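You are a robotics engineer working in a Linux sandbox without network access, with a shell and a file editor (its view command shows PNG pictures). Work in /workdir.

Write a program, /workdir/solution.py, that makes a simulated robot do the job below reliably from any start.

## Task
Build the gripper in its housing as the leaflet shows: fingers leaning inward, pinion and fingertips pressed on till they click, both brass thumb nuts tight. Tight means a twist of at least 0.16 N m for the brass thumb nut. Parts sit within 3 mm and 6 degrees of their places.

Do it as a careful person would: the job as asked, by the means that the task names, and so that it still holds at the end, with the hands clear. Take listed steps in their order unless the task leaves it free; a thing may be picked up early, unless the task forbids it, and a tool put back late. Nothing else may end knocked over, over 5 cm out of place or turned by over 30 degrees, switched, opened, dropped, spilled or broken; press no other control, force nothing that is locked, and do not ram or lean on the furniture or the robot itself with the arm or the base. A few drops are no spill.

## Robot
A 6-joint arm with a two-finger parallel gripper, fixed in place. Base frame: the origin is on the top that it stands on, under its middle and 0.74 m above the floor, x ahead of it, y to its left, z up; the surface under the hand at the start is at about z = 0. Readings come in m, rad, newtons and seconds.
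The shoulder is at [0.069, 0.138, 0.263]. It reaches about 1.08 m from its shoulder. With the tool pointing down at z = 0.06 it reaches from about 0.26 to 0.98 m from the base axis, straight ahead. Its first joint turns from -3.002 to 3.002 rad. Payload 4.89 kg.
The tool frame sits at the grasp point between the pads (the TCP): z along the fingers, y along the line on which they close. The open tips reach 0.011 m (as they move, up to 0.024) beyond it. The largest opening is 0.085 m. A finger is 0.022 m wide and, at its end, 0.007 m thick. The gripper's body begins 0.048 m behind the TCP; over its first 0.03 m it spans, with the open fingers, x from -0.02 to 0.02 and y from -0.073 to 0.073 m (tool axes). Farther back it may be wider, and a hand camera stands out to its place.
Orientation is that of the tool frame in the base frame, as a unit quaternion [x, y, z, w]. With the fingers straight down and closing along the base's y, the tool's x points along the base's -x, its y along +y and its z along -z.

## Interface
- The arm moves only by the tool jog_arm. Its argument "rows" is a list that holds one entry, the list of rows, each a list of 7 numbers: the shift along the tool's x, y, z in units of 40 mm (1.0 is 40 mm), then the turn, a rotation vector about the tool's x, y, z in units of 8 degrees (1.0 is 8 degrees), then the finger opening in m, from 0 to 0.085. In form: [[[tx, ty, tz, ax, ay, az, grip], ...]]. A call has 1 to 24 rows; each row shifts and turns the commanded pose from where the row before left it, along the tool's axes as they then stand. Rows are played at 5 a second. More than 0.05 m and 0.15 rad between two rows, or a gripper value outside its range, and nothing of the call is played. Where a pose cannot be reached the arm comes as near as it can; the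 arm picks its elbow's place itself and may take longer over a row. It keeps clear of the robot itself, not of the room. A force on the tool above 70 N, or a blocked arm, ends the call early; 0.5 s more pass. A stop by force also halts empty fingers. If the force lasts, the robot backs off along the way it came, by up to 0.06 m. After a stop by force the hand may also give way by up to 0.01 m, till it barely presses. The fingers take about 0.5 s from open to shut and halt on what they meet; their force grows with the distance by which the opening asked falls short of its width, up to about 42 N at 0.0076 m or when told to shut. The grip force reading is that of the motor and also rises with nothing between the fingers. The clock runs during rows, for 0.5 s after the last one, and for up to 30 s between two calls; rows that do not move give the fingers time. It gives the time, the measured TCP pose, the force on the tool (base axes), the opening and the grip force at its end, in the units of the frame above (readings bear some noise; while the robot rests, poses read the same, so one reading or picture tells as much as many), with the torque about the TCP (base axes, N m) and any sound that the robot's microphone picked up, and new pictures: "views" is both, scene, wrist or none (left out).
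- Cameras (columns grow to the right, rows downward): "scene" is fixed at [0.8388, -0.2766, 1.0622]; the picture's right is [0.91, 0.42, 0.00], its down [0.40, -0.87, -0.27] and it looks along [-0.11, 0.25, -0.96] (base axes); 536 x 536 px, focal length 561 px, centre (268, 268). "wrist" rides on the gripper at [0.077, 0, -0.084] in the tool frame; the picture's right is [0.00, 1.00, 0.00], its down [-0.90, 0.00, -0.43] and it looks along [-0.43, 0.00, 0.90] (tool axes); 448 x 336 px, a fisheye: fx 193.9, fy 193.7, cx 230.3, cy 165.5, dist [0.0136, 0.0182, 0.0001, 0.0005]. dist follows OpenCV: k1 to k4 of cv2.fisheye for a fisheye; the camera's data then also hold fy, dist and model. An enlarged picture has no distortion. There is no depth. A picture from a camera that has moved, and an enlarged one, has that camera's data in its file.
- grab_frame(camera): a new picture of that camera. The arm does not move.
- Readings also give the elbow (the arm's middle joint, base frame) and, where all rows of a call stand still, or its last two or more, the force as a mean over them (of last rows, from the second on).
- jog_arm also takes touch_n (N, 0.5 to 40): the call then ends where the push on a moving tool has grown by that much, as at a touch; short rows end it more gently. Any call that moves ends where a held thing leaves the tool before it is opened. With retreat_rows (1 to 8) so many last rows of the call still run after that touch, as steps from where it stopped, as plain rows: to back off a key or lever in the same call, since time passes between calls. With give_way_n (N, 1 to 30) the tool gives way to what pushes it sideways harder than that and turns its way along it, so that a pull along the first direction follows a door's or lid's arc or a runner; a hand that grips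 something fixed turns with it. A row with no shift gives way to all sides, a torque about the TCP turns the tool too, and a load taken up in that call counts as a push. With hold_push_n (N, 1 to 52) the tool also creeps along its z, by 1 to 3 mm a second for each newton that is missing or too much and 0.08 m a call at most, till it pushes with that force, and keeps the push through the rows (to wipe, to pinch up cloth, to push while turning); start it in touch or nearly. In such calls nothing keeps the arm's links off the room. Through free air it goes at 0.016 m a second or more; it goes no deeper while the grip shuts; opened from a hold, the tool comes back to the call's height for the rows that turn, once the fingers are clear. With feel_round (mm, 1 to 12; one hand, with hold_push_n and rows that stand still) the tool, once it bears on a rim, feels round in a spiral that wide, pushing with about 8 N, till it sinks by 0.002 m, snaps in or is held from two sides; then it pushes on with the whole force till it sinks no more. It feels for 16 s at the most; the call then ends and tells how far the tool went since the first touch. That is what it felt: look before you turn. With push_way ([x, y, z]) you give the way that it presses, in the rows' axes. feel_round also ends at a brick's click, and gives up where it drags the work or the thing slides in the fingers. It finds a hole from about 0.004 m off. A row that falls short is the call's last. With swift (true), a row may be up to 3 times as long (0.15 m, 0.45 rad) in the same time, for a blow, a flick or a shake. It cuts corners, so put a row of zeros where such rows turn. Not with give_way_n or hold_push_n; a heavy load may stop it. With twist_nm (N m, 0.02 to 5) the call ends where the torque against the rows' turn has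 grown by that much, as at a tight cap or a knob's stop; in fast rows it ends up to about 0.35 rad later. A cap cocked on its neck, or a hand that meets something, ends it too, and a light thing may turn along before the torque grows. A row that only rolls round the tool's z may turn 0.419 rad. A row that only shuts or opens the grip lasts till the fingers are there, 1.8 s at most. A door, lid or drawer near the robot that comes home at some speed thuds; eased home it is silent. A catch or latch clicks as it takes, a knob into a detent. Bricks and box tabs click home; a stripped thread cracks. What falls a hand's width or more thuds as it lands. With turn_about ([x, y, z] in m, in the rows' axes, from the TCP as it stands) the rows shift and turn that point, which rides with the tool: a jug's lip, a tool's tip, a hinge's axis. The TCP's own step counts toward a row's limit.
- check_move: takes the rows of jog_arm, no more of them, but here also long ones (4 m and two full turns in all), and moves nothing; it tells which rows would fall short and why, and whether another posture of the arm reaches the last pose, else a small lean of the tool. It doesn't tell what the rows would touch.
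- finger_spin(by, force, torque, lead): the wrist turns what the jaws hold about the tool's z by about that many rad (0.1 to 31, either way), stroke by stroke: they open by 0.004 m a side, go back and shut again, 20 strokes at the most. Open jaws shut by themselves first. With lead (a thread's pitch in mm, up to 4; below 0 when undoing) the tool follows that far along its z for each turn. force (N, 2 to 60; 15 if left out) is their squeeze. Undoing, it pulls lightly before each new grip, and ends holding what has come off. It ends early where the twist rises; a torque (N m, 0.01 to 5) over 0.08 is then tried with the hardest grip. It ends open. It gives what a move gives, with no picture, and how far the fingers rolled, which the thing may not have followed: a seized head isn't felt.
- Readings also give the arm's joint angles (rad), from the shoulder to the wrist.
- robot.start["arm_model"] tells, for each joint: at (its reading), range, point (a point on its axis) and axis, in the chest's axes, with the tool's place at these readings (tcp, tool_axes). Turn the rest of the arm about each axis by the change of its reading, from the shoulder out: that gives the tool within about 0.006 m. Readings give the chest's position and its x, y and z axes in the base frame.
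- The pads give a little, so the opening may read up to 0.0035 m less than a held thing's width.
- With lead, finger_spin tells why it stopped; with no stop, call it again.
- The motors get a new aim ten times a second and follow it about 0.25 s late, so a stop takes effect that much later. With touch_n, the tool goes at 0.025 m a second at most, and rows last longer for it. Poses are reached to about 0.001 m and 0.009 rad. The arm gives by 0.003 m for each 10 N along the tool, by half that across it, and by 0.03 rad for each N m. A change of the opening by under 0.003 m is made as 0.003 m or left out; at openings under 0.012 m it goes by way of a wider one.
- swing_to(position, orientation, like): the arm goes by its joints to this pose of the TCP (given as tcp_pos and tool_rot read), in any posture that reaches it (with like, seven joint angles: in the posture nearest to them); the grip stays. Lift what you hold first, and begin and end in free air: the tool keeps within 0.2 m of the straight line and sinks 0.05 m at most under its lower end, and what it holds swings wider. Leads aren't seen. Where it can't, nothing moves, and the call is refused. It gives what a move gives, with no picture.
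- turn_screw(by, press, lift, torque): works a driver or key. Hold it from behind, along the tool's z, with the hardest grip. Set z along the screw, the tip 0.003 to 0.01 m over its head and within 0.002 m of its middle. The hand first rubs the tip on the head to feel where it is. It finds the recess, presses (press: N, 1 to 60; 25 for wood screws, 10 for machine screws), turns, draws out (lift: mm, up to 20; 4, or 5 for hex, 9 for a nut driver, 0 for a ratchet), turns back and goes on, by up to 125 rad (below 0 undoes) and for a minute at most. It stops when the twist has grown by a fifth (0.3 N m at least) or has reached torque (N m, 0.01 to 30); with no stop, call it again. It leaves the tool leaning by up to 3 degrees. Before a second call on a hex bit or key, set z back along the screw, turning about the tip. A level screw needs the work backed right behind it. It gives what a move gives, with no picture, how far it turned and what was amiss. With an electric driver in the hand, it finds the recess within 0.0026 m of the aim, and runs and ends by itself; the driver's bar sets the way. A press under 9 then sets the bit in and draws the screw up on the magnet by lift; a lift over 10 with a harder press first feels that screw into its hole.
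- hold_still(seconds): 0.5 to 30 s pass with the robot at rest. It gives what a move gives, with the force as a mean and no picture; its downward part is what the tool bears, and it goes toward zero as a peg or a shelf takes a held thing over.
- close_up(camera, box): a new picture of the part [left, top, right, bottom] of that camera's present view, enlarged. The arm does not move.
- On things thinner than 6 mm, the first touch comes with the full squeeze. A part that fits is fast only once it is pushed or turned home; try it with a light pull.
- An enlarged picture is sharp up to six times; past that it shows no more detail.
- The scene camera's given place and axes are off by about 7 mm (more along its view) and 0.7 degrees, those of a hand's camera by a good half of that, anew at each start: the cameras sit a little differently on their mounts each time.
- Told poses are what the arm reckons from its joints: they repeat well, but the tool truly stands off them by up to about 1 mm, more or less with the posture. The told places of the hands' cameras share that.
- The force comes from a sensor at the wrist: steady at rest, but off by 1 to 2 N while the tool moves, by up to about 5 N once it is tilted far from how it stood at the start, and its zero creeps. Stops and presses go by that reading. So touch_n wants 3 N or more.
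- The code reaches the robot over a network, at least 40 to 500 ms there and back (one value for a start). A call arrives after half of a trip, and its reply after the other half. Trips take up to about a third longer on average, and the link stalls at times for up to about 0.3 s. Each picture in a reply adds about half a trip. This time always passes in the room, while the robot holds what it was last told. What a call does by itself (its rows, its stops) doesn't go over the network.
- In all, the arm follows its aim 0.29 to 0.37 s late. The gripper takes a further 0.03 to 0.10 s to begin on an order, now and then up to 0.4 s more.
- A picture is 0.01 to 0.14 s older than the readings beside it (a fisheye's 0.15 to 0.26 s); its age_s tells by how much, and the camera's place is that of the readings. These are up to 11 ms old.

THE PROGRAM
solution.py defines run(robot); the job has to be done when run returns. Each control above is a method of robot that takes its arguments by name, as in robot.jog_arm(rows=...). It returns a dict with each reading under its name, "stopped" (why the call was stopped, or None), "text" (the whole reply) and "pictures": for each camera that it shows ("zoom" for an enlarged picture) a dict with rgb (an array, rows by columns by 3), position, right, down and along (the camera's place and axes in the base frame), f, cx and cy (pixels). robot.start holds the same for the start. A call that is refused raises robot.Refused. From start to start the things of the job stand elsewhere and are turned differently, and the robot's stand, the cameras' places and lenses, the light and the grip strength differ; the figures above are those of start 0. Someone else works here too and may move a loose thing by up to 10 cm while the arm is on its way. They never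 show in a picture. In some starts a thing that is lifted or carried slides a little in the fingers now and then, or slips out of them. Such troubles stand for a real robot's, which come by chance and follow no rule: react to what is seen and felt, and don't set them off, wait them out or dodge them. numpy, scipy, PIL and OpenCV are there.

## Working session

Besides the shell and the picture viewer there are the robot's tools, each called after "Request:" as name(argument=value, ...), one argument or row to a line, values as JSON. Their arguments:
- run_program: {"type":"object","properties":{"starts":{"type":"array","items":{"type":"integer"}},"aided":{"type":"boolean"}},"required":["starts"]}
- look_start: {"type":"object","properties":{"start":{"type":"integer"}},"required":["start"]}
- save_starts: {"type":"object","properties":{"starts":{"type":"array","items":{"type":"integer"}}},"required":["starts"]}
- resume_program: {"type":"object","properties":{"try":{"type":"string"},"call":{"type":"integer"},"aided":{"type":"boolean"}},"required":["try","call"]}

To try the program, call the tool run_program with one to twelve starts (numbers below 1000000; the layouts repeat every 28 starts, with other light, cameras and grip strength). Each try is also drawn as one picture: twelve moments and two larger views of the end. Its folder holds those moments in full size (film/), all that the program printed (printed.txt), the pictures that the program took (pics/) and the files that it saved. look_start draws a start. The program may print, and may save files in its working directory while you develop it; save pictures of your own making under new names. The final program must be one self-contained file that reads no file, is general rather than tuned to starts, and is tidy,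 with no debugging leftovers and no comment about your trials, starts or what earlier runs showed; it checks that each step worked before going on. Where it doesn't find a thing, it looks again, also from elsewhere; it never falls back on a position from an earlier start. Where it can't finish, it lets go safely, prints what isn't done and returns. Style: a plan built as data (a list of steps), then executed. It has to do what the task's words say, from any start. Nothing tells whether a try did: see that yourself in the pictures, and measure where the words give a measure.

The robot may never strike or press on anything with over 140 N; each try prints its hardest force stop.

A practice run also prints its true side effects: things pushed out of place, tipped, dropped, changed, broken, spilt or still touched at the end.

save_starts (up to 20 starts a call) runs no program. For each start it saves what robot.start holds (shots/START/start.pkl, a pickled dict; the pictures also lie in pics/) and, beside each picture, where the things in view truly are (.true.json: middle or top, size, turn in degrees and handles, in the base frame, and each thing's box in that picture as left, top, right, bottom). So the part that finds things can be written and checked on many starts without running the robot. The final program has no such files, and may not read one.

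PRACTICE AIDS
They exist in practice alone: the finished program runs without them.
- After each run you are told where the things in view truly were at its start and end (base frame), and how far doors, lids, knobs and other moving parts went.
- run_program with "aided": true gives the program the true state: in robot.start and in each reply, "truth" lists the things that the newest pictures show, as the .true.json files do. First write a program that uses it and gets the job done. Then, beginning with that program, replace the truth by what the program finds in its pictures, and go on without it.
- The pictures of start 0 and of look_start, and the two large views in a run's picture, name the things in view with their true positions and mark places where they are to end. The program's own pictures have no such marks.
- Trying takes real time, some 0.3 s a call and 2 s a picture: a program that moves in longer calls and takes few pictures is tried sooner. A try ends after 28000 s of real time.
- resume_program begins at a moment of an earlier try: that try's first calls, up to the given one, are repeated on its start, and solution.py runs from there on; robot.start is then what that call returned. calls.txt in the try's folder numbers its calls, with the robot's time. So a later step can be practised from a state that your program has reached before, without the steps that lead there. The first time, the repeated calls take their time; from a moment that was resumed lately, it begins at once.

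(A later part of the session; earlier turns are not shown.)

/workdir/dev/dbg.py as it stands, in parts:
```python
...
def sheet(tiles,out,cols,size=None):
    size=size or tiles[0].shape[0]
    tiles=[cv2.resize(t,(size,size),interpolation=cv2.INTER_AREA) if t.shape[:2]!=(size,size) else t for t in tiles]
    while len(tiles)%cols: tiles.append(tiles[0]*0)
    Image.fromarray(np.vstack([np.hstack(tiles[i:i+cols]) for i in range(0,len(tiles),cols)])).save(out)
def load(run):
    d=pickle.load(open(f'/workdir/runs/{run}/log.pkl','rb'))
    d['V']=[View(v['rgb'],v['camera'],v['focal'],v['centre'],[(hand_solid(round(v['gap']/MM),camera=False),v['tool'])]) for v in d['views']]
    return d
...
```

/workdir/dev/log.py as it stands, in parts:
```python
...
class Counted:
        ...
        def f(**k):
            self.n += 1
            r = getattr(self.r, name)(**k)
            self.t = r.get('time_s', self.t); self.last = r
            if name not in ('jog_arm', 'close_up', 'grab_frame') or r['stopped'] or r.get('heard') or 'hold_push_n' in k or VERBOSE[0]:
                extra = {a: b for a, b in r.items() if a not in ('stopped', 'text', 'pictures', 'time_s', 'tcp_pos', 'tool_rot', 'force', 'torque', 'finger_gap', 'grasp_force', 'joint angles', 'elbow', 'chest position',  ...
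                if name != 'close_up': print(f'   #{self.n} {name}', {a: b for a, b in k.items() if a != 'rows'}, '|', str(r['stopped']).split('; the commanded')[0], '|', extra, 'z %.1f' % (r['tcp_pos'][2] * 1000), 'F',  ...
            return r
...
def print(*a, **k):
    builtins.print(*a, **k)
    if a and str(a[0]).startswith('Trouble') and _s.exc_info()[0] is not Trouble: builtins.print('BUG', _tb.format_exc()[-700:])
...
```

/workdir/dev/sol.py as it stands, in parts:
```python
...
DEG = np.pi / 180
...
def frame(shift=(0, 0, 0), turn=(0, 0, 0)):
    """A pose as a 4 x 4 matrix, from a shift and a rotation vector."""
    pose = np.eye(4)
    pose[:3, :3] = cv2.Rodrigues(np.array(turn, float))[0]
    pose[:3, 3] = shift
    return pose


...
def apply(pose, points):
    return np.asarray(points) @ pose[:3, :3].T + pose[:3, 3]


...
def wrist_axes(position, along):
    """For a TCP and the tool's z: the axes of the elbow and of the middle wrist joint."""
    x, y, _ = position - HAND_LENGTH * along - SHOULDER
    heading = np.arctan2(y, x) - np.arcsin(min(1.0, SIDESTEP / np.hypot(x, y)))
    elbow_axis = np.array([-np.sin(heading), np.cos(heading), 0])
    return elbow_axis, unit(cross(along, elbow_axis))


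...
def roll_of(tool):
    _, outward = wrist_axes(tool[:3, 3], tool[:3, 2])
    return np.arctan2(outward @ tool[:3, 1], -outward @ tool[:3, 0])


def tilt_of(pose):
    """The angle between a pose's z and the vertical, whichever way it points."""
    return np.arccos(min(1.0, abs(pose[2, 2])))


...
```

Request:
run_program(
  starts=[138,139,140,141,142,143,144,145,146,147,148,149],
)

```text
start 138: the program ran to its end; ended at 3439 s after 1147 calls; force stops 0; side effects: none; picture: runs/066_start138/film.png
truly, at the start (base frame, m): servo middle [0.147, 0.639, 0.022], turned -52.0 degrees; toothed rack middle [0.378, 0.399, 0.016], turned -122.0 degrees; gripper finger middle [0.108, 0.845, 0.032], turned 48.0 degrees; toothed rack middle [0.127, 0.5, 0.016], turned 165.0 degrees; gripper finger middle [0.315, 0.747, 0.032], turned -52.0 degrees; cover plate middle [0.305, 0.524, 0.009], turned -2.0 degrees; pinion middle [0.094, 0.903, 0.005], turned 26.0 degrees; fingertip middle [0.246, 0.803, 0.008], turned 5.0 degrees; fingertip middle [0.07, 0.648, 0.008], turned -113.0 degrees; brass thumb nut middle [0.12, 0.57, 0.007], turned -84.0 degrees; brass thumb nut middle [0.214, 0.427, 0.007], turned -176.0 degrees; roller middle [0.185, 0.307, 0.008], turned -90.0 degrees; roller middle [0.14, 0.33, 0.008], turned -90.0 degrees; lobed disc middle [0.28, 0.25, 0.01], turned -78.0 degrees; roller middle [0.185, 0.262, 0.008], turned -90.0 degrees; roller middle [0.14, 0.285, 0.008], turned -90.0 degrees
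truly, at the end (base frame, m): servo middle [0.23, 0.68, 0.054], turned -89.0 degrees; toothed rack middle [0.219, 0.708, 0.086], turned -90.0 degrees; gripper finger middle [0.229, 0.738, 0.11], turned -90.0 degrees; toothed rack middle [0.24, 0.67, 0.086], turned 90.0 degrees; gripper finger middle [0.229, 0.641, 0.11], turned 90.0 degrees; cover plate middle [0.229, 0.69, 0.089], turned 90.0 degrees; fingertip middle [0.229, 0.732, 0.146], turned -90.0 degrees; brass thumb nut middle [0.184, 0.69, 0.091], turned -113.0 degrees; brass thumb nut middle [0.276, 0.69, 0.091], turned 150.0 degrees; roller middle [0.14, 0.285, 0.008], turned -90.0 degrees; roller middle [0.14, 0.33, 0.008], turned -90.0 degrees; roller middle [0.14, 0.24, 0.008], turned -90.0 degrees; roller middle [0.14, 0.195, 0.008], turned -90.0 degrees; roller middle [0.185, 0.307, 0.008], turned -90.0 degrees; roller middle [0.185, 0.262, 0.008], turned -90.0 degrees; roller middle [0.185, 0.217, 0.008], turned -90.0 degrees
oes not lie well in the fingers.
   SLID [-0.77 -0.11 -0.32  0.   -0.    0.16] q 0.86 gap 9.9 pic 61
   SLID [ 1.81 -0.02  1.04  0.    7.27 -0.1 ] q 0.86 gap 12.1 pic 75
Trouble: the second rack does not lie well in the fingers.
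Trouble: the finger did not come up.
Trouble: the hand met something on its way to the finger.
Trouble: the hand met something on its way to the finger.
Trouble: the arm stopped on its way: stopped in row 11: the held thing left the tool; the commanded pose is now the measured one.
Trouble: the fingertip is not where it was.
   SLID [-0.79 -0.08  4.81 -0.    0.13  0.09] q 0.97 gap 22.0 pic 220
Trouble: the arm stopped on its way: stopped in row 3: the held thing left the tool; the commanded pose is now the measured one.
Trouble: no fingertip is to be seen.
Trouble: no fingertip is to be seen.
Trouble: the hand cannot get at the fingertip.
Trouble: no fingertip is to be seen.
Trouble: the arm stopped on its way: it fell short.
Trouble: the arm stopped on its way: it fell short.
Trouble: the arm stopped on its way: it fell short.
Trouble: the arm stopped on its way: it fell short.
Trouble: the arm stopped on its way: it fell short.
Not done: second fingertip
 done 10

start 139: the program ran to its end; ended at 1316 s after 511 calls; force stops 0; side effects: none; picture: runs/066_start139/film.png
truly, at the start (base frame, m): servo middle [0.881, 0.01, 0.022], turned -25.0 degrees; toothed rack middle [0.989, 0.053, 0.016], turned -40.0 degrees; gripper finger middle [0.604, -0.056, 0.032], turned 113.0 degrees; toothed rack middle [0.914, 0.319, 0.016], turned -18.0 degrees; gripper finger middle [0.62, 0.1, 0.032], turned 22.0 degrees; cover plate middle [1.072, 0.224, 0.009], turned 72.0 degrees; pinion middle [0.674, 0.166, 0.005], turned 38.0 degrees; fingertip middle [0.833, 0.144, 0.008], turned 65.0 degrees; fingertip middle [0.778, 0.371, 0.008], turned 110.0 degrees; brass thumb nut middle [0.767, 0.097, 0.007], turned -127.0 degrees; brass thumb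 nut middle [0.821, 0.014, 0.007], turned -30.0 degrees
truly, at the end (base frame, m): servo middle [0.821, 0.229, 0.054], turned 0.0 degrees; toothed rack middle [0.831, 0.24, 0.086], turned -180.0 degrees; gripper finger middle [0.861, 0.23, 0.11], turned -179.0 degrees; toothed rack middle [0.791, 0.219, 0.086], turned 0.0 degrees; gripper finger middle [0.761, 0.229, 0.11], turned 0.0 degrees; cover plate middle [0.81, 0.229, 0.089], turned 0.0 degrees; fingertip middle [0.767, 0.229, 0.146], turned 180.0 degrees; fingertip middle [0.854, 0.23, 0.145], turned 180.0 degrees; brass thumb nut middle [0.81, 0.184, 0.091], turned -151.0 degrees; brass thumb nut middle [0.81, 0.276, 0.091], turned -51.0 degrees; leaflet middle [0.761, 0.514, 0.133], turned -1.0 degrees; roller middle [1.17, 0.14, 0.008], turned 0.0 degrees; roller middle [1.193, 0.185, 0.008], turned 0.0 degrees; roller middle [1.215, 0.14, 0.008], turned 0.0 degrees
Trouble: the rack is not where it was.
Trouble: the cover plate did not come up.
   SLID [  3.16   0.01  -8.09   0.   -14.74   0.06] q 0.45 gap 29.2 pic 103
 done 11
BUG NoneType: None

start 140: the program ran to its end; ended at 1197 s after 464 calls; force stops 0; side effects: none; picture: runs/066_start140/film.png
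truly, at the start (base frame, m): servo middle [0.835, 0.108, 0.022], turned -110.0 degrees; toothed rack middle [0.985, -0.258, 0.016], turned 47.0 degrees; gripper finger middle [0.546, -0.072, 0.032], turned 69.0 degrees; toothed rack middle [0.895, -0.07, 0.016], turned -162.0 degrees; gripper finger middle [0.476, -0.251, 0.032], turned -125.0 degrees; cover plate middle [1.051, -0.001, 0.009], turned -42.0 degrees; pinion middle [0.79, -0.133, 0.005], turned -107.0 degrees; fingertip middle [0.582, 0.061, 0.008], turned 58.0 degrees; fingertip middle [0.859, 0.034, 0.008], turned 134.0 degrees; brass thumb nut middle [0.913, -0.172, 0.007], turned 144.0 degrees; brass thumb nut middle [1.061, -0.103, 0.007], turned 143.0 degrees; leaflet middle [0.757, 0.256, 0.133], turned -1.0 degrees
truly, at the end (base frame, m): servo middle [0.77, -0.02, 0.054], turned 0.0 degrees; toothed rack middle [0.781, -0.01, 0.086], turned -179.0 degrees; gripper finger middle [0.711, -0.02, 0.11], turned 0.0 degrees; toothed rack middle [0.741, -0.03, 0.086], turned 0.0 degrees; gripper finger middle [0.811, -0.02, 0.11], turned -180.0 degrees; cover plate middle [0.76, -0.02, 0.089], turned 0.0 degrees; fingertip middle [0.805, -0.02, 0.146], turned 180.0 degrees; fingertip middle [0.717, -0.02, 0.146], turned 180.0 degrees; brass thumb nut middle [0.76, -0.066, 0.091], turned 146.0 degrees; brass thumb nut middle [0.76, 0.026, 0.091], turned -179.0 degrees; leaflet middle [0.757, 0.256, 0.133], turned -1.0 degrees; roller middle [1.12, -0.11, 0.008], turned 0.0 degrees; roller middle [1.143, -0.065, 0.008], turned 0.0 degrees; roller middle [1.165, -0.11, 0.008], turned 0.0 degrees
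 done 11

start 141: the program ran to its end; ended at 1346 s after 479 calls; force stops 0; side effects: none; picture: runs/066_start141/film.png
truly, at the start (base frame, m): servo middle [0.371, -0.384, 0.022], turned 50.0 degrees; toothed rack middle [0.672, -0.476, 0.016], turned 135.0 degrees; gripper finger middle [0.532, -0.058, 0.032], turned -44.0 degrees; toothed rack middle [0.573, -0.469, 0.016], turned 142.0 degrees; gripper finger middle [0.321, -0.352, 0.032], turned 171.0 degrees; cover plate middle [0.845, -0.411, 0.009], turned 163.0 degrees; pinion middle [0.648, -0.236, 0.005], turned -75.0 degrees; fingertip middle [0.512, -0.27, 0.008], turned 43.0 degrees; fingertip middle [0.758, -0.267, 0.008], turned 86.0 degrees; brass thumb nut middle [0.599, -0.56, 0.007], turned -76.0 degrees; brass thumb nut middle [0.927, -0.467, 0.007], turned -101.0 degrees
truly, at the end (base frame, m): servo middle [0.671, -0.346, 0.054], turned -45.0 degrees; toothed rack middle [0.644, -0.332, 0.086], turned -46.0 degrees; gripper finger middle [0.699, -0.374, 0.11], turned 135.0 degrees; toothed rack middle [0.685, -0.346, 0.086], turned 135.0 degrees; gripper finger middle [0.63, -0.303, 0.11], turned -45.0 degrees; cover plate middle [0.664, -0.34, 0.089], turned 135.0 degrees; fingertip middle [0.634, -0.308, 0.146], turned 135.0 degrees; fingertip middle [0.695, -0.37, 0.145], turned 135.0 degrees; brass thumb nut middle [0.697, -0.307, 0.091], turned -96.0 degrees; brass thumb nut middle [0.632, -0.372, 0.091], turned -117.0 degrees; leaflet middle [0.913, -0.202, 0.133], turned -50.0 degrees; roller middle [0.856, -0.658, 0.008], turned -45.0 degrees; roller middle [0.904, -0.642, 0.008], turned -45.0 degrees; roller middle [0.887, -0.689, 0.008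], turned -45.0 degrees
Trouble: the arm stopped on its way: stopped in row 11: the held thing left the tool; the commanded pose is now the measured one.
   SLID [-0.04 -0.   -3.1   0.   -0.25  0.1 ] q 0.83 gap 39.1 pic 53
Trouble: the rack is not where it was.
   SLID [-0.72  0.02 -0.51  0.   -0.   -0.17] q 0.79 gap 15.9 pic 100
Trouble: the arm stopped on its way: stopped in row 12: the held thing left the tool; the commanded pose is now the measured one.
   SLID [-2.58 -0.    0.66  0.   -3.72 -0.01] q 0.95 gap 18.3 pic 177
   SLID [-2.41 -0.03  2.4   0.    1.88 -0.  ] q 0.95 gap 18.3 pic 200
 done 11
BUG NoneType: None

start 142: the program ran to its end; ended at 1495 s after 611 calls; force stops 0; side effects: none; picture: runs/066_start142/film.png
truly, at the start (base frame, m): servo middle [0.683, 0.438, 0.022], turned -96.0 degrees; toothed rack middle [0.501, 0.066, 0.016], turned -49.0 degrees; gripper finger middle [0.904, 0.399, 0.032], turned -81.0 degrees; toothed rack middle [0.57, 0.447, 0.016], turned 38.0 degrees; gripper finger middle [0.536, 0.538, 0.032], turned -123.0 degrees; cover plate middle [0.565, 0.203, 0.009], turned 94.0 degrees; pinion middle [0.857, 0.457, 0.005], turned 0.0 degrees; fingertip middle [0.652, 0.481, 0.008], turned 90.0 degrees; fingertip middle [0.722, 0.395, 0.008], turned 51.0 degrees; brass thumb nut middle [0.475, 0.163, 0.007], turned -147.0 degrees; brass thumb nut middle [0.441, 0.189, 0.007], turned -135.0 degrees; lobed disc middle [0.375, -0.021, 0.01], turned -123.0 degrees; leaflet middle [0.399, -0.3, 0.133], turned -135.0 degrees; roller middle [0.348, 0.086, 0.008], turned -135.0 degrees; roller middle [0.316, 0.054, 0.008], turned -135.0 degrees; leaflet middle [0.819, 0.102, 0.133], turned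 -133.0 degrees
truly, at the end (base frame, m): servo middle [0.644, 0.319, 0.054], turned -135.0 degrees; toothed rack middle [0.644, 0.305, 0.086], turned 45.0 degrees; gripper finger middle [0.687, 0.361, 0.11], turned -134.0 degrees; toothed rack middle [0.658, 0.347, 0.086], turned -135.0 degrees; gripper finger middle [0.616, 0.291, 0.11], turned 45.0 degrees; cover plate middle [0.651, 0.325, 0.089], turned 45.0 degrees; fingertip middle [0.62, 0.295, 0.146], turned -135.0 degrees; fingertip middle [0.682, 0.356, 0.145], turned 45.0 degrees; brass thumb nut middle [0.618, 0.358, 0.091], turned -148.0 degrees; brass thumb nut middle [0.683, 0.293, 0.091], turned -159.0 degrees; leaflet middle [0.819, 0.102, 0.133], turned -133.0 degrees
Trouble: the servo did not come up.
   SLID [ 0.76 -0.3  -0.14  0.   -0.    0.  ] q 0.81 gap 12.0 pic 75
Trouble: the second rack does not go in.
Trouble: the arm stopped on its way: stopped in row 10: the held thing left the tool; the commanded pose is now the measured one.
 done 11
BUG NoneType: None

start 143: the program ran to its end; ended at 1291 s after 464 calls; force stops 0; side effects: none; picture: runs/066_start143/film.png
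truly, at the start (base frame, m): servo middle [0.7, -0.213, 0.022], turned 127.0 degrees; toothed rack middle [1.053, -0.121, 0.016], turned -105.0 degrees; gripper finger middle [0.576, -0.251, 0.032], turned -24.0 degrees; toothed rack middle [0.987, -0.385, 0.016], turned -86.0 degrees; gripper finger middle [0.912, -0.191, 0.032], turned -175.0 degrees; cover plate middle [0.919, -0.062, 0.009], turned 100.0 degrees; pinion middle [0.633, -0.187, 0.005], turned 168.0 degrees; fingertip middle [0.611, -0.06, 0.008], turned 32.0 degrees; fingertip middle [0.764, -0.247, 0.008], turned 5.0 degrees; brass thumb nut middle [0.866, -0.353, 0.007], turned -5.0 degrees; brass thumb nut middle [0.835, 0.023, 0.007], turned -39.0 degrees
truly, at the end (base frame, m): servo middle [0.77, -0.12, 0.054], turned 0.0 degrees; toothed rack middle [0.78, -0.11, 0.086], turned -180.0 degrees; gripper finger middle [0.711, -0.12, 0.11], turned 0.0 degrees; toothed rack middle [0.741, -0.13, 0.086], turned 0.0 degrees; gripper finger middle [0.81, -0.12, 0.11], turned -180.0 degrees; cover plate middle [0.76, -0.121, 0.089], turned 180.0 degrees; fingertip middle [0.717, -0.12, 0.146], turned -180.0 degrees; fingertip middle [0.804, -0.12, 0.146], turned 180.0 degrees; brass thumb nut middle [0.76, -0.166, 0.091], turned -24.0 degrees; brass thumb nut middle [0.76, -0.074, 0.091], turned -71.0 degrees; leaflet middle [0.728, 0.168, 0.133], turned 1.0 degrees; roller middle [1.12, -0.21, 0.008], turned 0.0 degrees; roller middle [1.143, -0.165, 0.008], turned 0.0 degrees; roller middle [1.165, -0.21, 0.008], turned 0.0 degrees
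   SLID [ 0.61 -0.02  3.29  0.    1.47  0.02] q 0.90 gap 40.1 pic 29
Trouble: the arm stopped on its way: stopped in row 4: the held thing left the tool; the commanded pose is now the measured one.
   SLID [ 0.08  0.2   6.69 -0.01 -0.3   0.09] q 0.88 gap 16.0 pic 97
Trouble: the fingertip did not come up.
 done 11

start 144: the program ran to its end; ended at 1128 s after 432 calls; force stops 0; side effects: none; picture: runs/066_start144/film.png
truly, at the start (base frame, m): servo middle [0.427, -0.251, 0.022], turned -180.0 degrees; toothed rack middle [0.747, -0.596, 0.016], turned -81.0 degrees; gripper finger middle [0.549, -0.492, 0.032], turned -16.0 degrees; toothed rack middle [0.599, -0.583, 0.016], turned -174.0 degrees; gripper finger middle [0.612, -0.286, 0.032], turned 108.0 degrees; cover plate middle [0.772, -0.455, 0.009], turned -37.0 degrees; pinion middle [0.419, -0.399, 0.005], turned 1.0 degrees; fingertip middle [0.754, -0.329, 0.008], turned 144.0 degrees; fingertip middle [0.645, -0.235, 0.008], turned -43.0 degrees; brass thumb nut middle [0.533, -0.427, 0.007], turned -80.0 degrees; brass thumb nut middle [0.726, -0.701, 0.007], turned -108.0 degrees
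truly, at the end (base frame, m): servo middle [0.671, -0.417, 0.054], turned -45.0 degrees; toothed rack middle [0.643, -0.404, 0.086], turned -45.0 degrees; gripper finger middle [0.629, -0.375, 0.11], turned -45.0 degrees; toothed rack middle [0.685, -0.417, 0.086], turned 135.0 degrees; gripper finger middle [0.698, -0.446, 0.11], turned 135.0 degrees; cover plate middle [0.665, -0.41, 0.089], turned -45.0 degrees; fingertip middle [0.694, -0.441, 0.146], turned 135.0 degrees; fingertip middle [0.634, -0.38, 0.146], turned 135.0 degrees; brass thumb nut middle [0.697, -0.378, 0.091], turned -133.0 degrees; brass thumb nut middle [0.632, -0.443, 0.091], turned -115.0 degrees; leaflet middle [0.893, -0.266, 0.133], turned -43.0 degrees
Trouble: the rack is not where it was.
 done 11
BUG NoneType: None

start 145: the program ran to its end; ended at 1523 s after 541 calls; force stops 0; side effects: none; picture: runs/066_start145/film.png
truly, at the start (base frame, m): servo middle [0.726, 0.007, 0.022], turned -98.0 degrees; toothed rack middle [0.736, -0.107, 0.016], turned 168.0 degrees; gripper finger middle [0.466, 0.165, 0.032], turned -18.0 degrees; toothed rack middle [0.938, -0.009, 0.016], turned -161.0 degrees; gripper finger middle [0.563, -0.118, 0.032], turned 144.0 degrees; cover plate middle [0.857, 0.121, 0.009], turned -144.0 degrees; pinion middle [0.536, 0.135, 0.005], turned -50.0 degrees; fingertip middle [0.667, 0.034, 0.008], turned -74.0 degrees; fingertip middle [0.609, 0.156, 0.008], turned -54.0 degrees; brass thumb nut middle [1.04, 0.076, 0.007], turned -98.0 degrees; brass thumb nut middle [1.083, 0.158, 0.007], turned 104.0 degrees; leaflet middle [0.793, 0.356, 0.133], turned -16.0 degrees
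truly, at the end (base frame, m): servo middle [0.72, 0.13, 0.054], turned -1.0 degrees; toothed rack middle [0.69, 0.12, 0.086], turned 0.0 degrees; gripper finger middle [0.66, 0.131, 0.11], turned 0.0 degrees; toothed rack middle [0.73, 0.14, 0.086], turned -180.0 degrees; gripper finger middle [0.76, 0.129, 0.11], turned -180.0 degrees; cover plate middle [0.71, 0.13, 0.089], turned -180.0 degrees; fingertip middle [0.666, 0.131, 0.146], turned 180.0 degrees; fingertip middle [0.753, 0.129, 0.146], turned 180.0 degrees; brass thumb nut middle [0.71, 0.084, 0.091], turned -116.0 degrees; brass thumb nut middle [0.71, 0.176, 0.091], turned 83.0 degrees; leaflet middle [0.793, 0.356, 0.133], turned -16.0 degrees; roller middle [1.07, 0.04, 0.008], turned 0.0 degrees; roller middle [1.093, 0.085, 0.008], turned 0.0 degrees; roller middle [1.115, 0.04, 0.008], turned 0.0 degrees
Trouble: the pinion is not where it was.
Trouble: the arm stopped on its way: stopped in row 13: the held thing left the tool; the commanded pose is now the measured one.
Trouble: the arm stopped on its way: stopped in row 5: the held thing left the tool; the commanded pose is now the measured one.
 done 11
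BUG NoneType: None

start 146: the program ran to its end; ended at 71 s after 23 calls; force stops 0; side effects: none; picture: runs/066_start146/film.png
truly, at the start (base frame, m): servo middle [0.092, -0.712, 0.022], turned 158.0 degrees; toothed rack middle [0.152, -0.843, 0.016], turned 160.0 degrees; gripper finger middle [0.307, -0.553, 0.032], turned -179.0 degrees; toothed rack middle [0.287, -0.872, 0.016], turned -30.0 degrees; gripper finger middle [0.146, -0.776, 0.032], turned 76.0 degrees; cover plate middle [0.082, -0.598, 0.009], turned -29.0 degrees; pinion middle [0.328, -0.422, 0.005], turned -13.0 degrees; fingertip middle [0.296, -0.49, 0.008], turned 91.0 degrees; fingertip middle [0.194, -0.597, 0.008], turned -16.0 degrees; brass thumb nut middle [0.171, -0.97, 0.007], turned 34.0 degrees; brass thumb nut middle [0.35, -0.803, 0.007], turned -123.0 degrees
truly, at the end (base frame, m): servo middle [0.092, -0.712, 0.022], turned 158.0 degrees; toothed rack middle [0.152, -0.843, 0.016], turned 160.0 degrees; gripper finger middle [0.307, -0.553, 0.032], turned -179.0 degrees; toothed rack middle [0.287, -0.872, 0.016], turned -30.0 degrees; gripper finger middle [0.146, -0.776, 0.032], turned 76.0 degrees; cover plate middle [0.082, -0.598, 0.009], turned -29.0 degrees; pinion middle [0.328, -0.422, 0.005], turned -13.0 degrees; fingertip middle [0.296, -0.49, 0.008], turned 91.0 degrees; fingertip middle [0.194, -0.597, 0.008], turned -16.0 degrees; brass thumb nut middle [0.171, -0.97, 0.007], turned 34.0 degrees
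Trouble: the housing is not to be seen.
Trouble: the housing is not to be seen.
Trouble: the housing is not to be seen.
Not done: servo, pinion, first rack, second rack, cover plate, first thumb nut, second thumb nut, first finger, second finger, first fingertip, second fingertip
 done 0
BUG NoneType: None

start 147: the program ran to its end; ended at 1336 s after 491 calls; force stops 0; side effects: none; picture: runs/066_start147/film.png
truly, at the start (base frame, m): servo middle [0.549, -0.392, 0.022], turned 30.0 degrees; toothed rack middle [0.571, -0.615, 0.016], turned 139.0 degrees; gripper finger middle [0.594, -0.458, 0.032], turned 161.0 degrees; toothed rack middle [0.832, -0.61, 0.016], turned -152.0 degrees; gripper finger middle [0.504, -0.225, 0.032], turned -70.0 degrees; cover plate middle [0.726, -0.321, 0.009], turned -160.0 degrees; pinion middle [0.593, -0.214, 0.005], turned -159.0 degrees; fingertip middle [0.531, -0.315, 0.008], turned 80.0 degrees; fingertip middle [0.412, -0.339, 0.008], turned 29.0 degrees; brass thumb nut middle [0.633, -0.538, 0.007], turned -127.0 degrees; brass thumb nut middle [0.715, -0.658, 0.007], turned -118.0 degrees
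truly, at the end (base frame, m): servo middle [0.672, -0.417, 0.054], turned -45.0 degrees; toothed rack middle [0.687, -0.417, 0.086], turned 135.0 degrees; toothed rack middle [0.644, -0.404, 0.086], turned -45.0 degrees; gripper finger middle [0.701, -0.445, 0.11], turned 135.0 degrees; cover plate middle [0.665, -0.41, 0.089], turned 134.0 degrees; fingertip middle [0.697, -0.441, 0.146], turned 135.0 degrees; fingertip middle [0.635, -0.379, 0.146], turned 135.0 degrees; brass thumb nut middle [0.697, -0.378, 0.091], turned -152.0 degrees; brass thumb nut middle [0.632, -0.443, 0.091], turned -118.0 degrees; leaflet middle [0.875, -0.241, 0.133], turned -45.0 degrees; roller middle [0.856, -0.728, 0.008], turned -45.0 degrees; roller middle [0.904, -0.713, 0.008], turned -45.0 degrees; roller middle [0.887, -0.76, 0.008], turned -45.0 degrees
   SLID [ 1.25 -0.07 -0.07 -0.    0.41  0.03] q 0.77 gap 19.9 pic 28
   SLID [-2.68  0.08  7.35  0.    5.36 -0.03] q 0.92 gap 18.5 pic 192
 done 11

start 148: the program ran to its end; ended at 1210 s after 481 calls; force stops 0; side effects: none; picture: runs/066_start148/film.png
truly, at the start (base frame, m): servo middle [0.573, -0.185, 0.022], turned -48.0 degrees; toothed rack middle [0.743, 0.135, 0.016], turned 19.0 degrees; gripper finger middle [0.76, -0.048, 0.032], turned -69.0 degrees; toothed rack middle [0.873, -0.154, 0.016], turned 96.0 degrees; gripper finger middle [0.625, 0.1, 0.032], turned -5.0 degrees; cover plate middle [0.861, 0.01, 0.009], turned 170.0 degrees; pinion middle [0.588, -0.119, 0.005], turned 111.0 degrees; fingertip middle [0.814, -0.11, 0.008], turned -147.0 degrees; fingertip middle [0.625, -0.038, 0.008], turned 19.0 degrees; brass thumb nut middle [0.887, 0.11, 0.007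], turned -132.0 degrees; brass thumb nut middle [0.952, -0.032, 0.007], turned -110.0 degrees
truly, at the end (base frame, m): servo middle [0.72, 0.03, 0.054], turned 0.0 degrees; toothed rack middle [0.73, 0.04, 0.086], turned 180.0 degrees; gripper finger middle [0.661, 0.029, 0.11], turned 0.0 degrees; toothed rack middle [0.691, 0.019, 0.086], turned 0.0 degrees; gripper finger middle [0.76, 0.029, 0.11], turned 180.0 degrees; cover plate middle [0.71, 0.029, 0.089], turned -180.0 degrees; fingertip middle [0.667, 0.029, 0.146], turned 180.0 degrees; fingertip middle [0.754, 0.03, 0.146], turned 180.0 degrees; brass thumb nut middle [0.71, 0.076, 0.091], turned -153.0 degrees; brass thumb nut middle [0.71, -0.016, 0.091], turned -156.0 degrees; leaflet middle [0.701, 0.313, 0.133], turned -1.0 degrees
   SLID [ 0.81  0.04  0.47 -0.    2.83 -0.02] q 0.79 gap 12.0 pic 73
   SLID [-2.43  0.05  4.83  0.   -3.35  0.  ] q 0.90 gap 18.8 pic 127
Trouble: the fingertip did not come up.
   SLID [-0.35  0.03  4.14 -0.    1.92  0.  ] q 0.92 gap 15.6 pic 196
 done 11

start 149: the program ran to its end; ended at 1293 s after 483 calls; force stops 0; side effects: none; picture: runs/066_start149/film.png
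truly, at the start (base frame, m): servo middle [0.361, -0.364, 0.022], turned 114.0 degrees; toothed rack middle [0.706, -0.368, 0.016], turned 162.0 degrees; gripper finger middle [0.564, -0.29, 0.032], turned -84.0 degrees; toothed rack middle [0.692, -0.496, 0.016], turned -74.0 degrees; gripper finger middle [0.579, -0.499, 0.032], turned -70.0 degrees; cover plate middle [0.644, -0.618, 0.009], turned 40.0 degrees; pinion middle [0.428, -0.294, 0.005], turned -100.0 degrees; fingertip middle [0.495, -0.315, 0.008], turned -105.0 degrees; fingertip middle [0.486, -0.134, 0.008], turned -142.0 degrees; brass thumb nut middle [0.513, -0.517, 0.007], turned -48.0 degrees; brass thumb nut middle [0.906, -0.528, 0.007], turned -10.0 degrees
truly, at the end (base frame, m): servo middle [0.601, -0.417, 0.054], turned -46.0 degrees; toothed rack middle [0.572, -0.404, 0.086], turned -45.0 degrees; gripper finger middle [0.558, -0.375, 0.11], turned -45.0 degrees; toothed rack middle [0.616, -0.417, 0.086], turned 135.0 degrees; gripper finger middle [0.63, -0.445, 0.11], turned 135.0 degrees; cover plate middle [0.594, -0.41, 0.089], turned 135.0 degrees; fingertip middle [0.626, -0.441, 0.146], turned 135.0 degrees; fingertip middle [0.562, -0.379, 0.146], turned 134.0 degrees; brass thumb nut middle [0.626, -0.378, 0.091], turned -78.0 degrees; brass thumb nut middle [0.561, -0.443, 0.091], turned -79.0 degrees; leaflet middle [0.799, -0.235, 0.133], turned -42.0 degrees; roller middle [0.785, -0.728, 0.008], turned -45.0 degrees; roller middle [0.833, -0.713, 0.008], turned -45.0 degrees; roller middle [0.817, -0.76, 0.008], turned -45.0 degrees
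 done 11
```

```bash
cd /workdir; ls runs/066_start146/pics | head -30; cat runs/066_start146/calls.txt | tr '\n' ';'; cd dev; python - <<'EOF'
from dbg import *
import glob
fs=sorted(glob.glob('../runs/066_start146/pics/*.png'))
t=[np.array(Image.open(f).convert('RGB')) for f in fs]
print([(f.split('/')[-1],x.shape) for f,x in zip(fs,t)][:8])
sheet([t[0],t[1],t[2],t[3],t[4],t[5]],'/tmp/m.png',3,536)
EOF
```

```text
000_scene.json
000_scene.png
000_wrist.json
000_wrist.png
003_scene.json
003_scene.png
006_scene.json
006_scene.png
007_zoom.json
007_zoom.png
011_scene.json
011_scene.png
012_zoom.json
012_zoom.png
013_scene.json
013_scene.png
016_scene.json
016_scene.png
017_zoom.json
017_zoom.png
020_scene.json
020_scene.png
021_zoom.json
021_zoom.png
024_scene.json
024_scene.png
026_scene.json
026_scene.png
027_zoom.json
027_zoom.png
1 8.9 s jog_arm;2 9.0 s grab_frame;3 17.7 s jog_arm;4 17.8 s grab_frame;5 25.3 s close_up;6 31.0 s jog_arm;7 31.1 s grab_frame;8 35.5 s close_up;9 38.6 s grab_frame;10 44.3 s jog_arm;11 44.4 s grab_frame;12 46.9 s close_up;13 50.9 s jog_arm;14 51.0 s grab_frame;15 53.5 s close_up;16 57.8 s jog_arm;17 57.9 s grab_frame;18 61.6 s jog_arm;19 61.7 s grab_frame;20 64.0 s close_up;21 68.3 s jog_arm;22 68.5 s grab_frame;23 70.8 s close_up;[('000_scene.png', (536, 536, 3)), ('000_wrist.png', (336, 448, 3)), ('003_scene.png', (536, 536, 3)), ('006_scene.png', (536, 536, 3)), ('007_zoom.png', (448, 448, 3)), ('011_scene.png', (536, 536, 3)), ('012_zoom.png', (448, 448, 3)), ('013_scene.png', (536, 536, 3))]
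```

View /tmp/m.png

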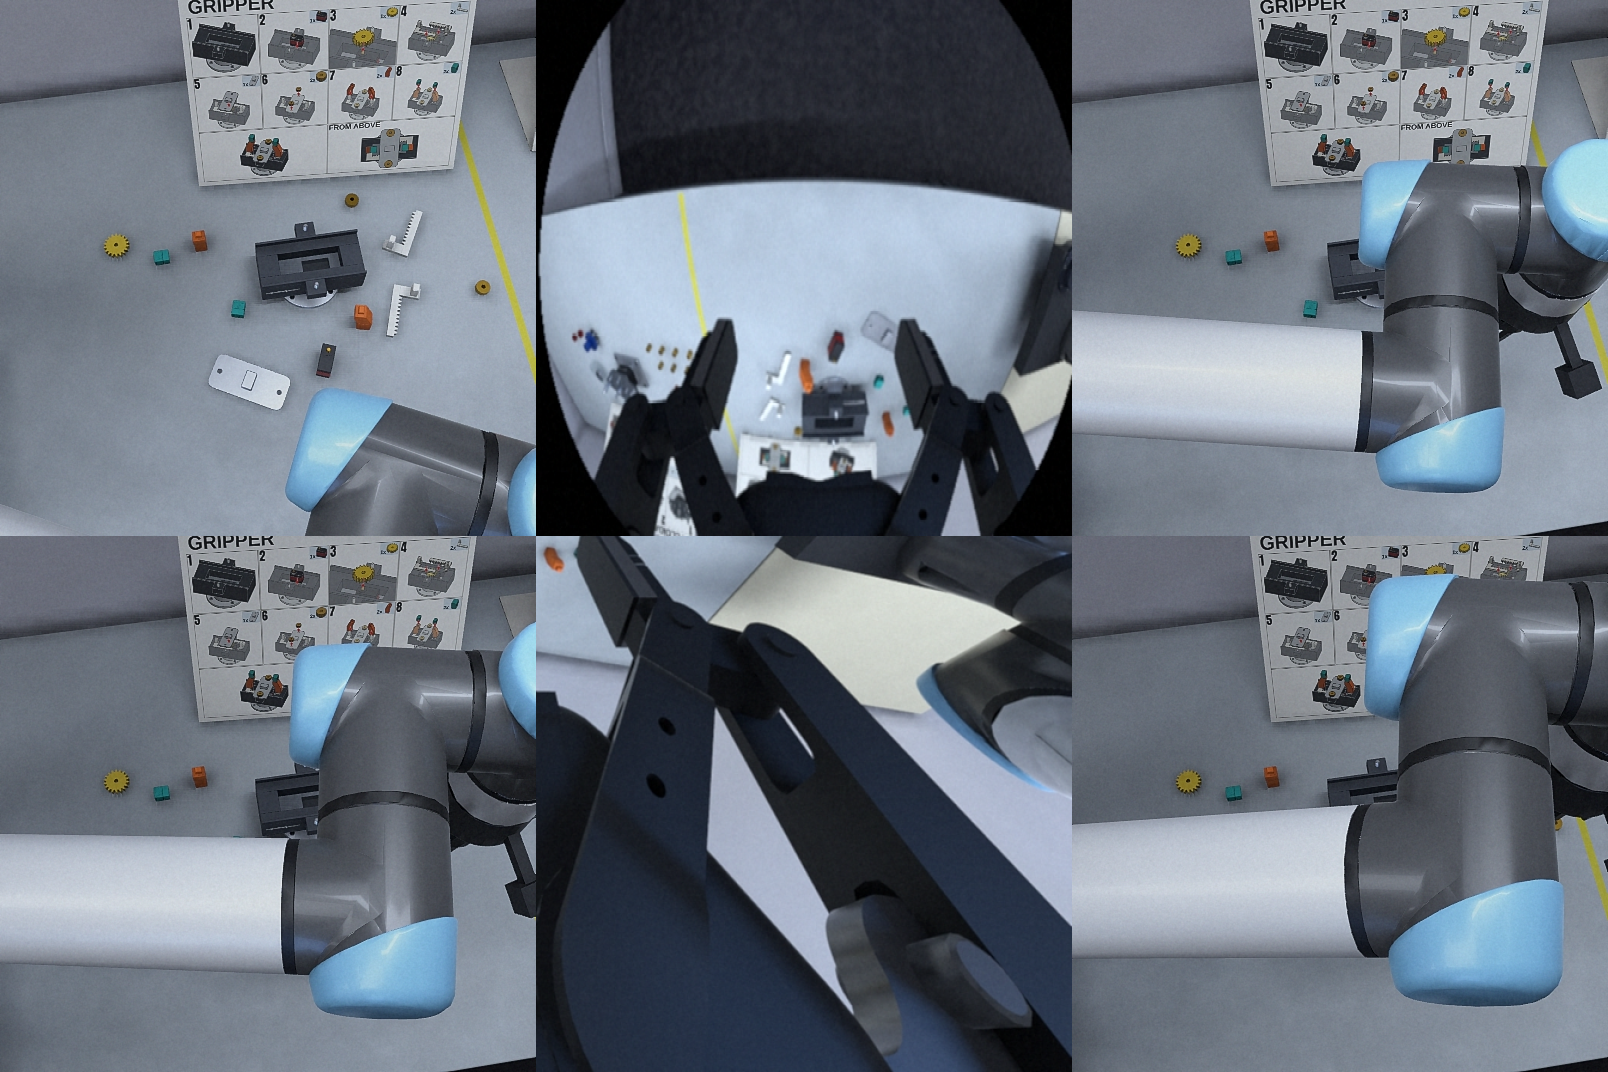

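```bash
cd /workdir/dev && python - <<'EOF'
from dbg import *
import os
HL=pickle.load(open('HL28.pkl','rb')); R={}
for s in sorted(int(x) for x in os.listdir('/workdir/shots')):
    st=pickle.load(open(f'/workdir/shots/{s}/start.pkl','rb')); H,L=HL[s%28]
    t=frame(st['tcp_pos'],Rotation.from_quat(st['tool_rot']).as_rotvec()); ea,_=wrist_axes(t[:3,3],t[:3,2])
    R.setdefault(s%28,[]).append((*t[:3,3],np.degrees(np.arctan2(-ea[0],ea[1])),roll_of(t)/DEG,tilt_of(t)/DEG,*apply(inv(t),H[:3,3])[:2],*apply(inv(H),t[:3,3])[:2],*st['pictures']['scene']['position']))
for k,v in R.items():
    v=np.array(v); print(k,len(v),v.mean(0)[:10],'sd',v.std(0)[[0,3,10,11]])
EOF
```

```text
0 6 [  0.52  -0.1    0.33 -29.42 -29.44   0.02  -0.25   0.07  -0.25  -0.07] sd [ 0.11 20.93  0.31  0.17]
1 7 [  0.41  -0.16   0.33 -40.91 -40.88   0.05  -0.25  -0.18  -0.3   -0.04] sd [ 0.13 33.11  0.16  0.26]
2 6 [  0.54  -0.04   0.33 -20.35 -20.37   0.08  -0.12   0.36   0.34   0.17] sd [0.04 7.09 0.16 0.29]
3 7 [  0.46  -0.09   0.33 -27.85 -27.8    0.06  -0.29  -0.04  -0.29   0.04] sd [ 0.11 28.81  0.41  0.12]
4 7 [  0.37  -0.33   0.33 -59.81 -59.81   0.    -0.28  -0.09  -0.26  -0.14] sd [ 0.13 25.57  0.14  0.24]
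5 7 [ 0.51  0.17  0.35  5.41  5.46  0.06 -0.21 -0.04 -0.21  0.04] sd [ 0.07 16.47  0.12  0.04]
6 7 [  0.16  -0.42   0.35 -92.41 -92.41   0.06  -0.06  -0.3   -0.3   -0.06] sd [ 0.18 26.86  0.04  0.13]
7 7 [  0.38  -0.22   0.33 -50.38 -50.4    0.02  -0.29  -0.17  -0.33  -0.09] sd [ 0.14 33.48  0.14  0.09]
8 6 [  0.49  -0.02   0.3  -18.94 -18.96   0.06  -0.23   0.06  -0.23  -0.06] sd [ 0.04 19.61  0.17  0.06]
9 6 [  0.36  -0.22   0.31 -49.51 -49.51   0.02  -0.23  -0.2   -0.3   -0.02] sd [ 0.12 34.93  0.15  0.15]
10 6 [  0.38  -0.27   0.31 -54.36 -54.34   0.05  -0.28  -0.07  -0.24  -0.15] sd [ 0.14 27.99  0.06  0.05]
11 6 [  0.34  -0.32   0.31 -63.48 -63.5    0.08  -0.25  -0.16  -0.29  -0.06] sd [ 0.1  20.84  0.08  0.14]
12 7 [  0.42  -0.12   0.31 -27.11 -27.09   0.03  -0.33  -0.01  -0.33   0.01] sd [ 0.09 33.25  0.21  0.1 ]
13 7 [  0.38  -0.42   0.34 -68.23 -68.21   0.05  -0.07  -0.14  -0.15   0.06] sd [ 0.14 17.63  0.1   0.06]
14 7 [  0.52  -0.12   0.34 -31.51 -31.49   0.05  -0.15  -0.22  -0.26   0.05] sd [ 0.07 15.07  0.11  0.11]
15 7 [  0.43  -0.27   0.32 -50.32 -50.37   0.02  -0.24  -0.15  -0.28  -0.07] sd [ 0.1  23.55  0.16  0.16]
16 7 [ 0.21  0.41  0.32 54.49 54.44  0.07 -0.06  0.23  0.23 -0.06] sd [ 0.22 28.77  0.03  0.13]
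17 7 [ 0.41  0.32  0.34 24.54 24.53  0.02 -0.25  0.02  0.19 -0.16] sd [ 0.09 23.66  0.19  0.16]
18 7 [  0.39  -0.32   0.31 -57.89 -57.86   0.06  -0.32  -0.03  -0.25  -0.2 ] sd [ 0.09 18.26  0.24  0.16]
19 7 [  0.41  -0.35   0.33 -59.78 -59.78   0.05  -0.26  -0.01  -0.19  -0.18] sd [ 0.11 15.89  0.05  0.07]
20 7 [  0.5   -0.08   0.34 -26.47 -26.45   0.02  -0.24  -0.26  -0.36   0.01] sd [ 0.08 23.44  0.18  0.3 ]
21 7 [ 0.05  0.51  0.34 76.22 76.22  0.07 -0.18  0.19  0.18 -0.18] sd [ 0.21 23.7   0.11  0.13]
22 8 [  0.23  -0.45   0.31 -79.39 -79.36   0.03  -0.29  -0.09  -0.27  -0.14] sd [ 0.21 28.37  0.19  0.27]
23 7 [ 0.16  0.07  0.34 11.8  -0.27 33.19 -0.58 -0.31 -0.54  0.23] sd [0.08 3.35 0.04 0.06]
24 7 [ 0.5   0.1   0.34 -3.21 -3.23  0.04 -0.26 -0.03 -0.26  0.03] sd [ 0.07 16.71  0.19  0.06]
25 7 [  0.43  -0.24   0.33 -47.09 -47.08   0.02  -0.17  -0.17  -0.24   0.  ] sd [ 0.14 26.15  0.15  0.18]
26 7 [ 0.21  0.48  0.33 57.69 57.71  0.05 -0.02  0.21  0.21 -0.02] sd [ 0.19 21.15  0.07  0.2 ]
27 6 [ 0.51  0.07  0.35 -7.61 -7.6   0.02 -0.3   0.16 -0.3  -0.16] sd [ 0.08 25.37  0.15  0.1 ]
```

```bash
cd /workdir && head -1 runs/066_start138/full.txt; sed -n '/== second fingertip/,$p' runs/066_start138/full.txt | cut -c1-170 | awk '/-> None/{n++; if(n>14) next} {print}' | head -70; echo; sed -n '/== first finger call/,/== second finger call/p' runs/066_start138/full.txt | cut -c1-170 | head -24
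```

```text
housing [229.22 689.46   0.01   0.01  -0.05 -90.01] mount [ 1.56 -1.86  2.58  0.41  0.09 -0.01]
== second fingertip call 520 t 1603.5 cpu 375
   inspect fingertip q 0.73 -> 0.91 [246. 802.   8.] up -0.00 pic 218
   SLID [-0.79 -0.08  4.81 -0.    0.13  0.09] q 0.97 gap 22.0 pic 220
   took w23 tilt 15 [-1.89 -0.08  4.9  -0.    0.13  0.09] q 0.97 gap 22.0 pic 220
   #531 jog_arm {} | stopped in row 3: the held thing left the tool | {} z 146.5 F [-0.2, 0.7, 2.3] gap 14.9
Trouble: the arm stopped on its way: stopped in row 3: the held thing left the tool; the commanded pose is now the measured one.
   study fingertip [265. 741.  11.] -> None pic 241 cpu 421
   study fingertip [264. 741.  11.] -> None pic 260 cpu 457
   OFF it fell short 62.6 mm 8.0 deg 7 2 {} at [0.1  0.33 0.18] call 629
   OFF it fell short 180.1 mm 27.8 deg 9 2 {} at [0.1  0.33 0.18] call 630
Trouble: no fingertip is to be seen.
   study fingertip [264. 740.  11.] -> None pic 294 cpu 514
   study fingertip [263. 741.  11.] -> None pic 313 cpu 544
   OFF it fell short 41.8 mm 18.8 deg 10 2 {} at [0.1  0.32 0.18] call 743
Trouble: no fingertip is to be seen.
   study fingertip [264. 740.  11.] -> None pic 348 cpu 606
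   study fingertip [264. 741.  11.] -> None pic 367 cpu 634
   OFF it fell short 23.8 mm 22.2 deg 15 2 {} at [0.1  0.32 0.18] call 858
   study fingertip [264. 741.  11.] -> 0.45 [257. 744.  16.] up [-0.19 -0.03  0.98] pic 385 cpu 665
Trouble: the hand cannot get at the fingertip.
   inspect fingertip q 0.45 -> None pic 388
   study fingertip [264. 741.  11.] -> None pic 391 cpu 715
   OFF None 3.2 mm 0.4 deg 6 2 {} at [0.16 0.36 0.18] call 911
   inspect fingertip q 0.37 -> None pic 409
   study fingertip [263. 740.  11.] -> None pic 412 cpu 769
   study fingertip [263. 741.  11.] -> None pic 431 cpu 799
   OFF it fell short 7.7 mm 8.9 deg 21 2 {} at [0.12 0.31 0.18] call 994
Trouble: no fingertip is to be seen.
   study fingertip [265. 740.  11.] -> None pic 466 cpu 857
   study fingertip [263. 741.  11.] -> None pic 485 cpu 891
   OFF it fell short 10.2 mm 17.0 deg 27 2 {} at [0.13 0.31 0.18] call 1110
   OFF it fell short 406.4 mm 19.5 deg 18 2 {} at [-0.02  0.3   0.24] call 1132
Trouble: the arm stopped on its way: it fell short.
   OFF it fell short 436.9 mm 15.7 deg 16 2 {} at [-0.02  0.3   0.25] call 1135
Trouble: the arm stopped on its way: it fell short.
   OFF it fell short 450.6 mm 23.3 deg 14 2 {} at [-0.02  0.3   0.25] call 1138
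Trouble: the arm stopped on its way: it fell short.
   OFF it fell short 420.6 mm 24.0 deg 16 2 {} at [-0.02  0.3   0.25] call 1141
Trouble: the arm stopped on its way: it fell short.
   OFF it fell short 469.8 mm 63.0 deg 15 2 {} at [-0.02  0.3   0.25] call 1144
Trouble: the arm stopped on its way: it fell short.
Not done: second fingertip

== first finger call 331 t 1084.7 cpu 214
   inspect finger q 0.77 -> 0.90 [108. 844.  32.] up 1.00 pic 142
   took w19 tilt 0 [-0.24  0.03  0.01 -0.    0.    0.  ] q 0.74 gap 18.9 pic 144
   tracked first rack [ 0.26 -0.48  0.02] pic 146
   tracked first rack [ 0.26 -0.48  0.02] pic 148
   lined [ 0.22 -0.5  27.96 -0.25 -0.07 -0.35] seen [ 0.19 -0.52 -0.1 ] pic 150
   #352 jog_arm {'touch_n': 4} | stopped in row 16: the force on the tool changed by as much as was asked | {} z 141.4 F [0.6, 0.2, 2.3] gap 18.9
   entered [-0.38  0.75  0.96  0.29  0.06  0.14]
   measured [ 1.06  0.14 -0.15  0.49  0.16 -0.09] q 0.87 pic 154
The first finger is in.
== second finger call 360 t 1149.1 cpu 229
```

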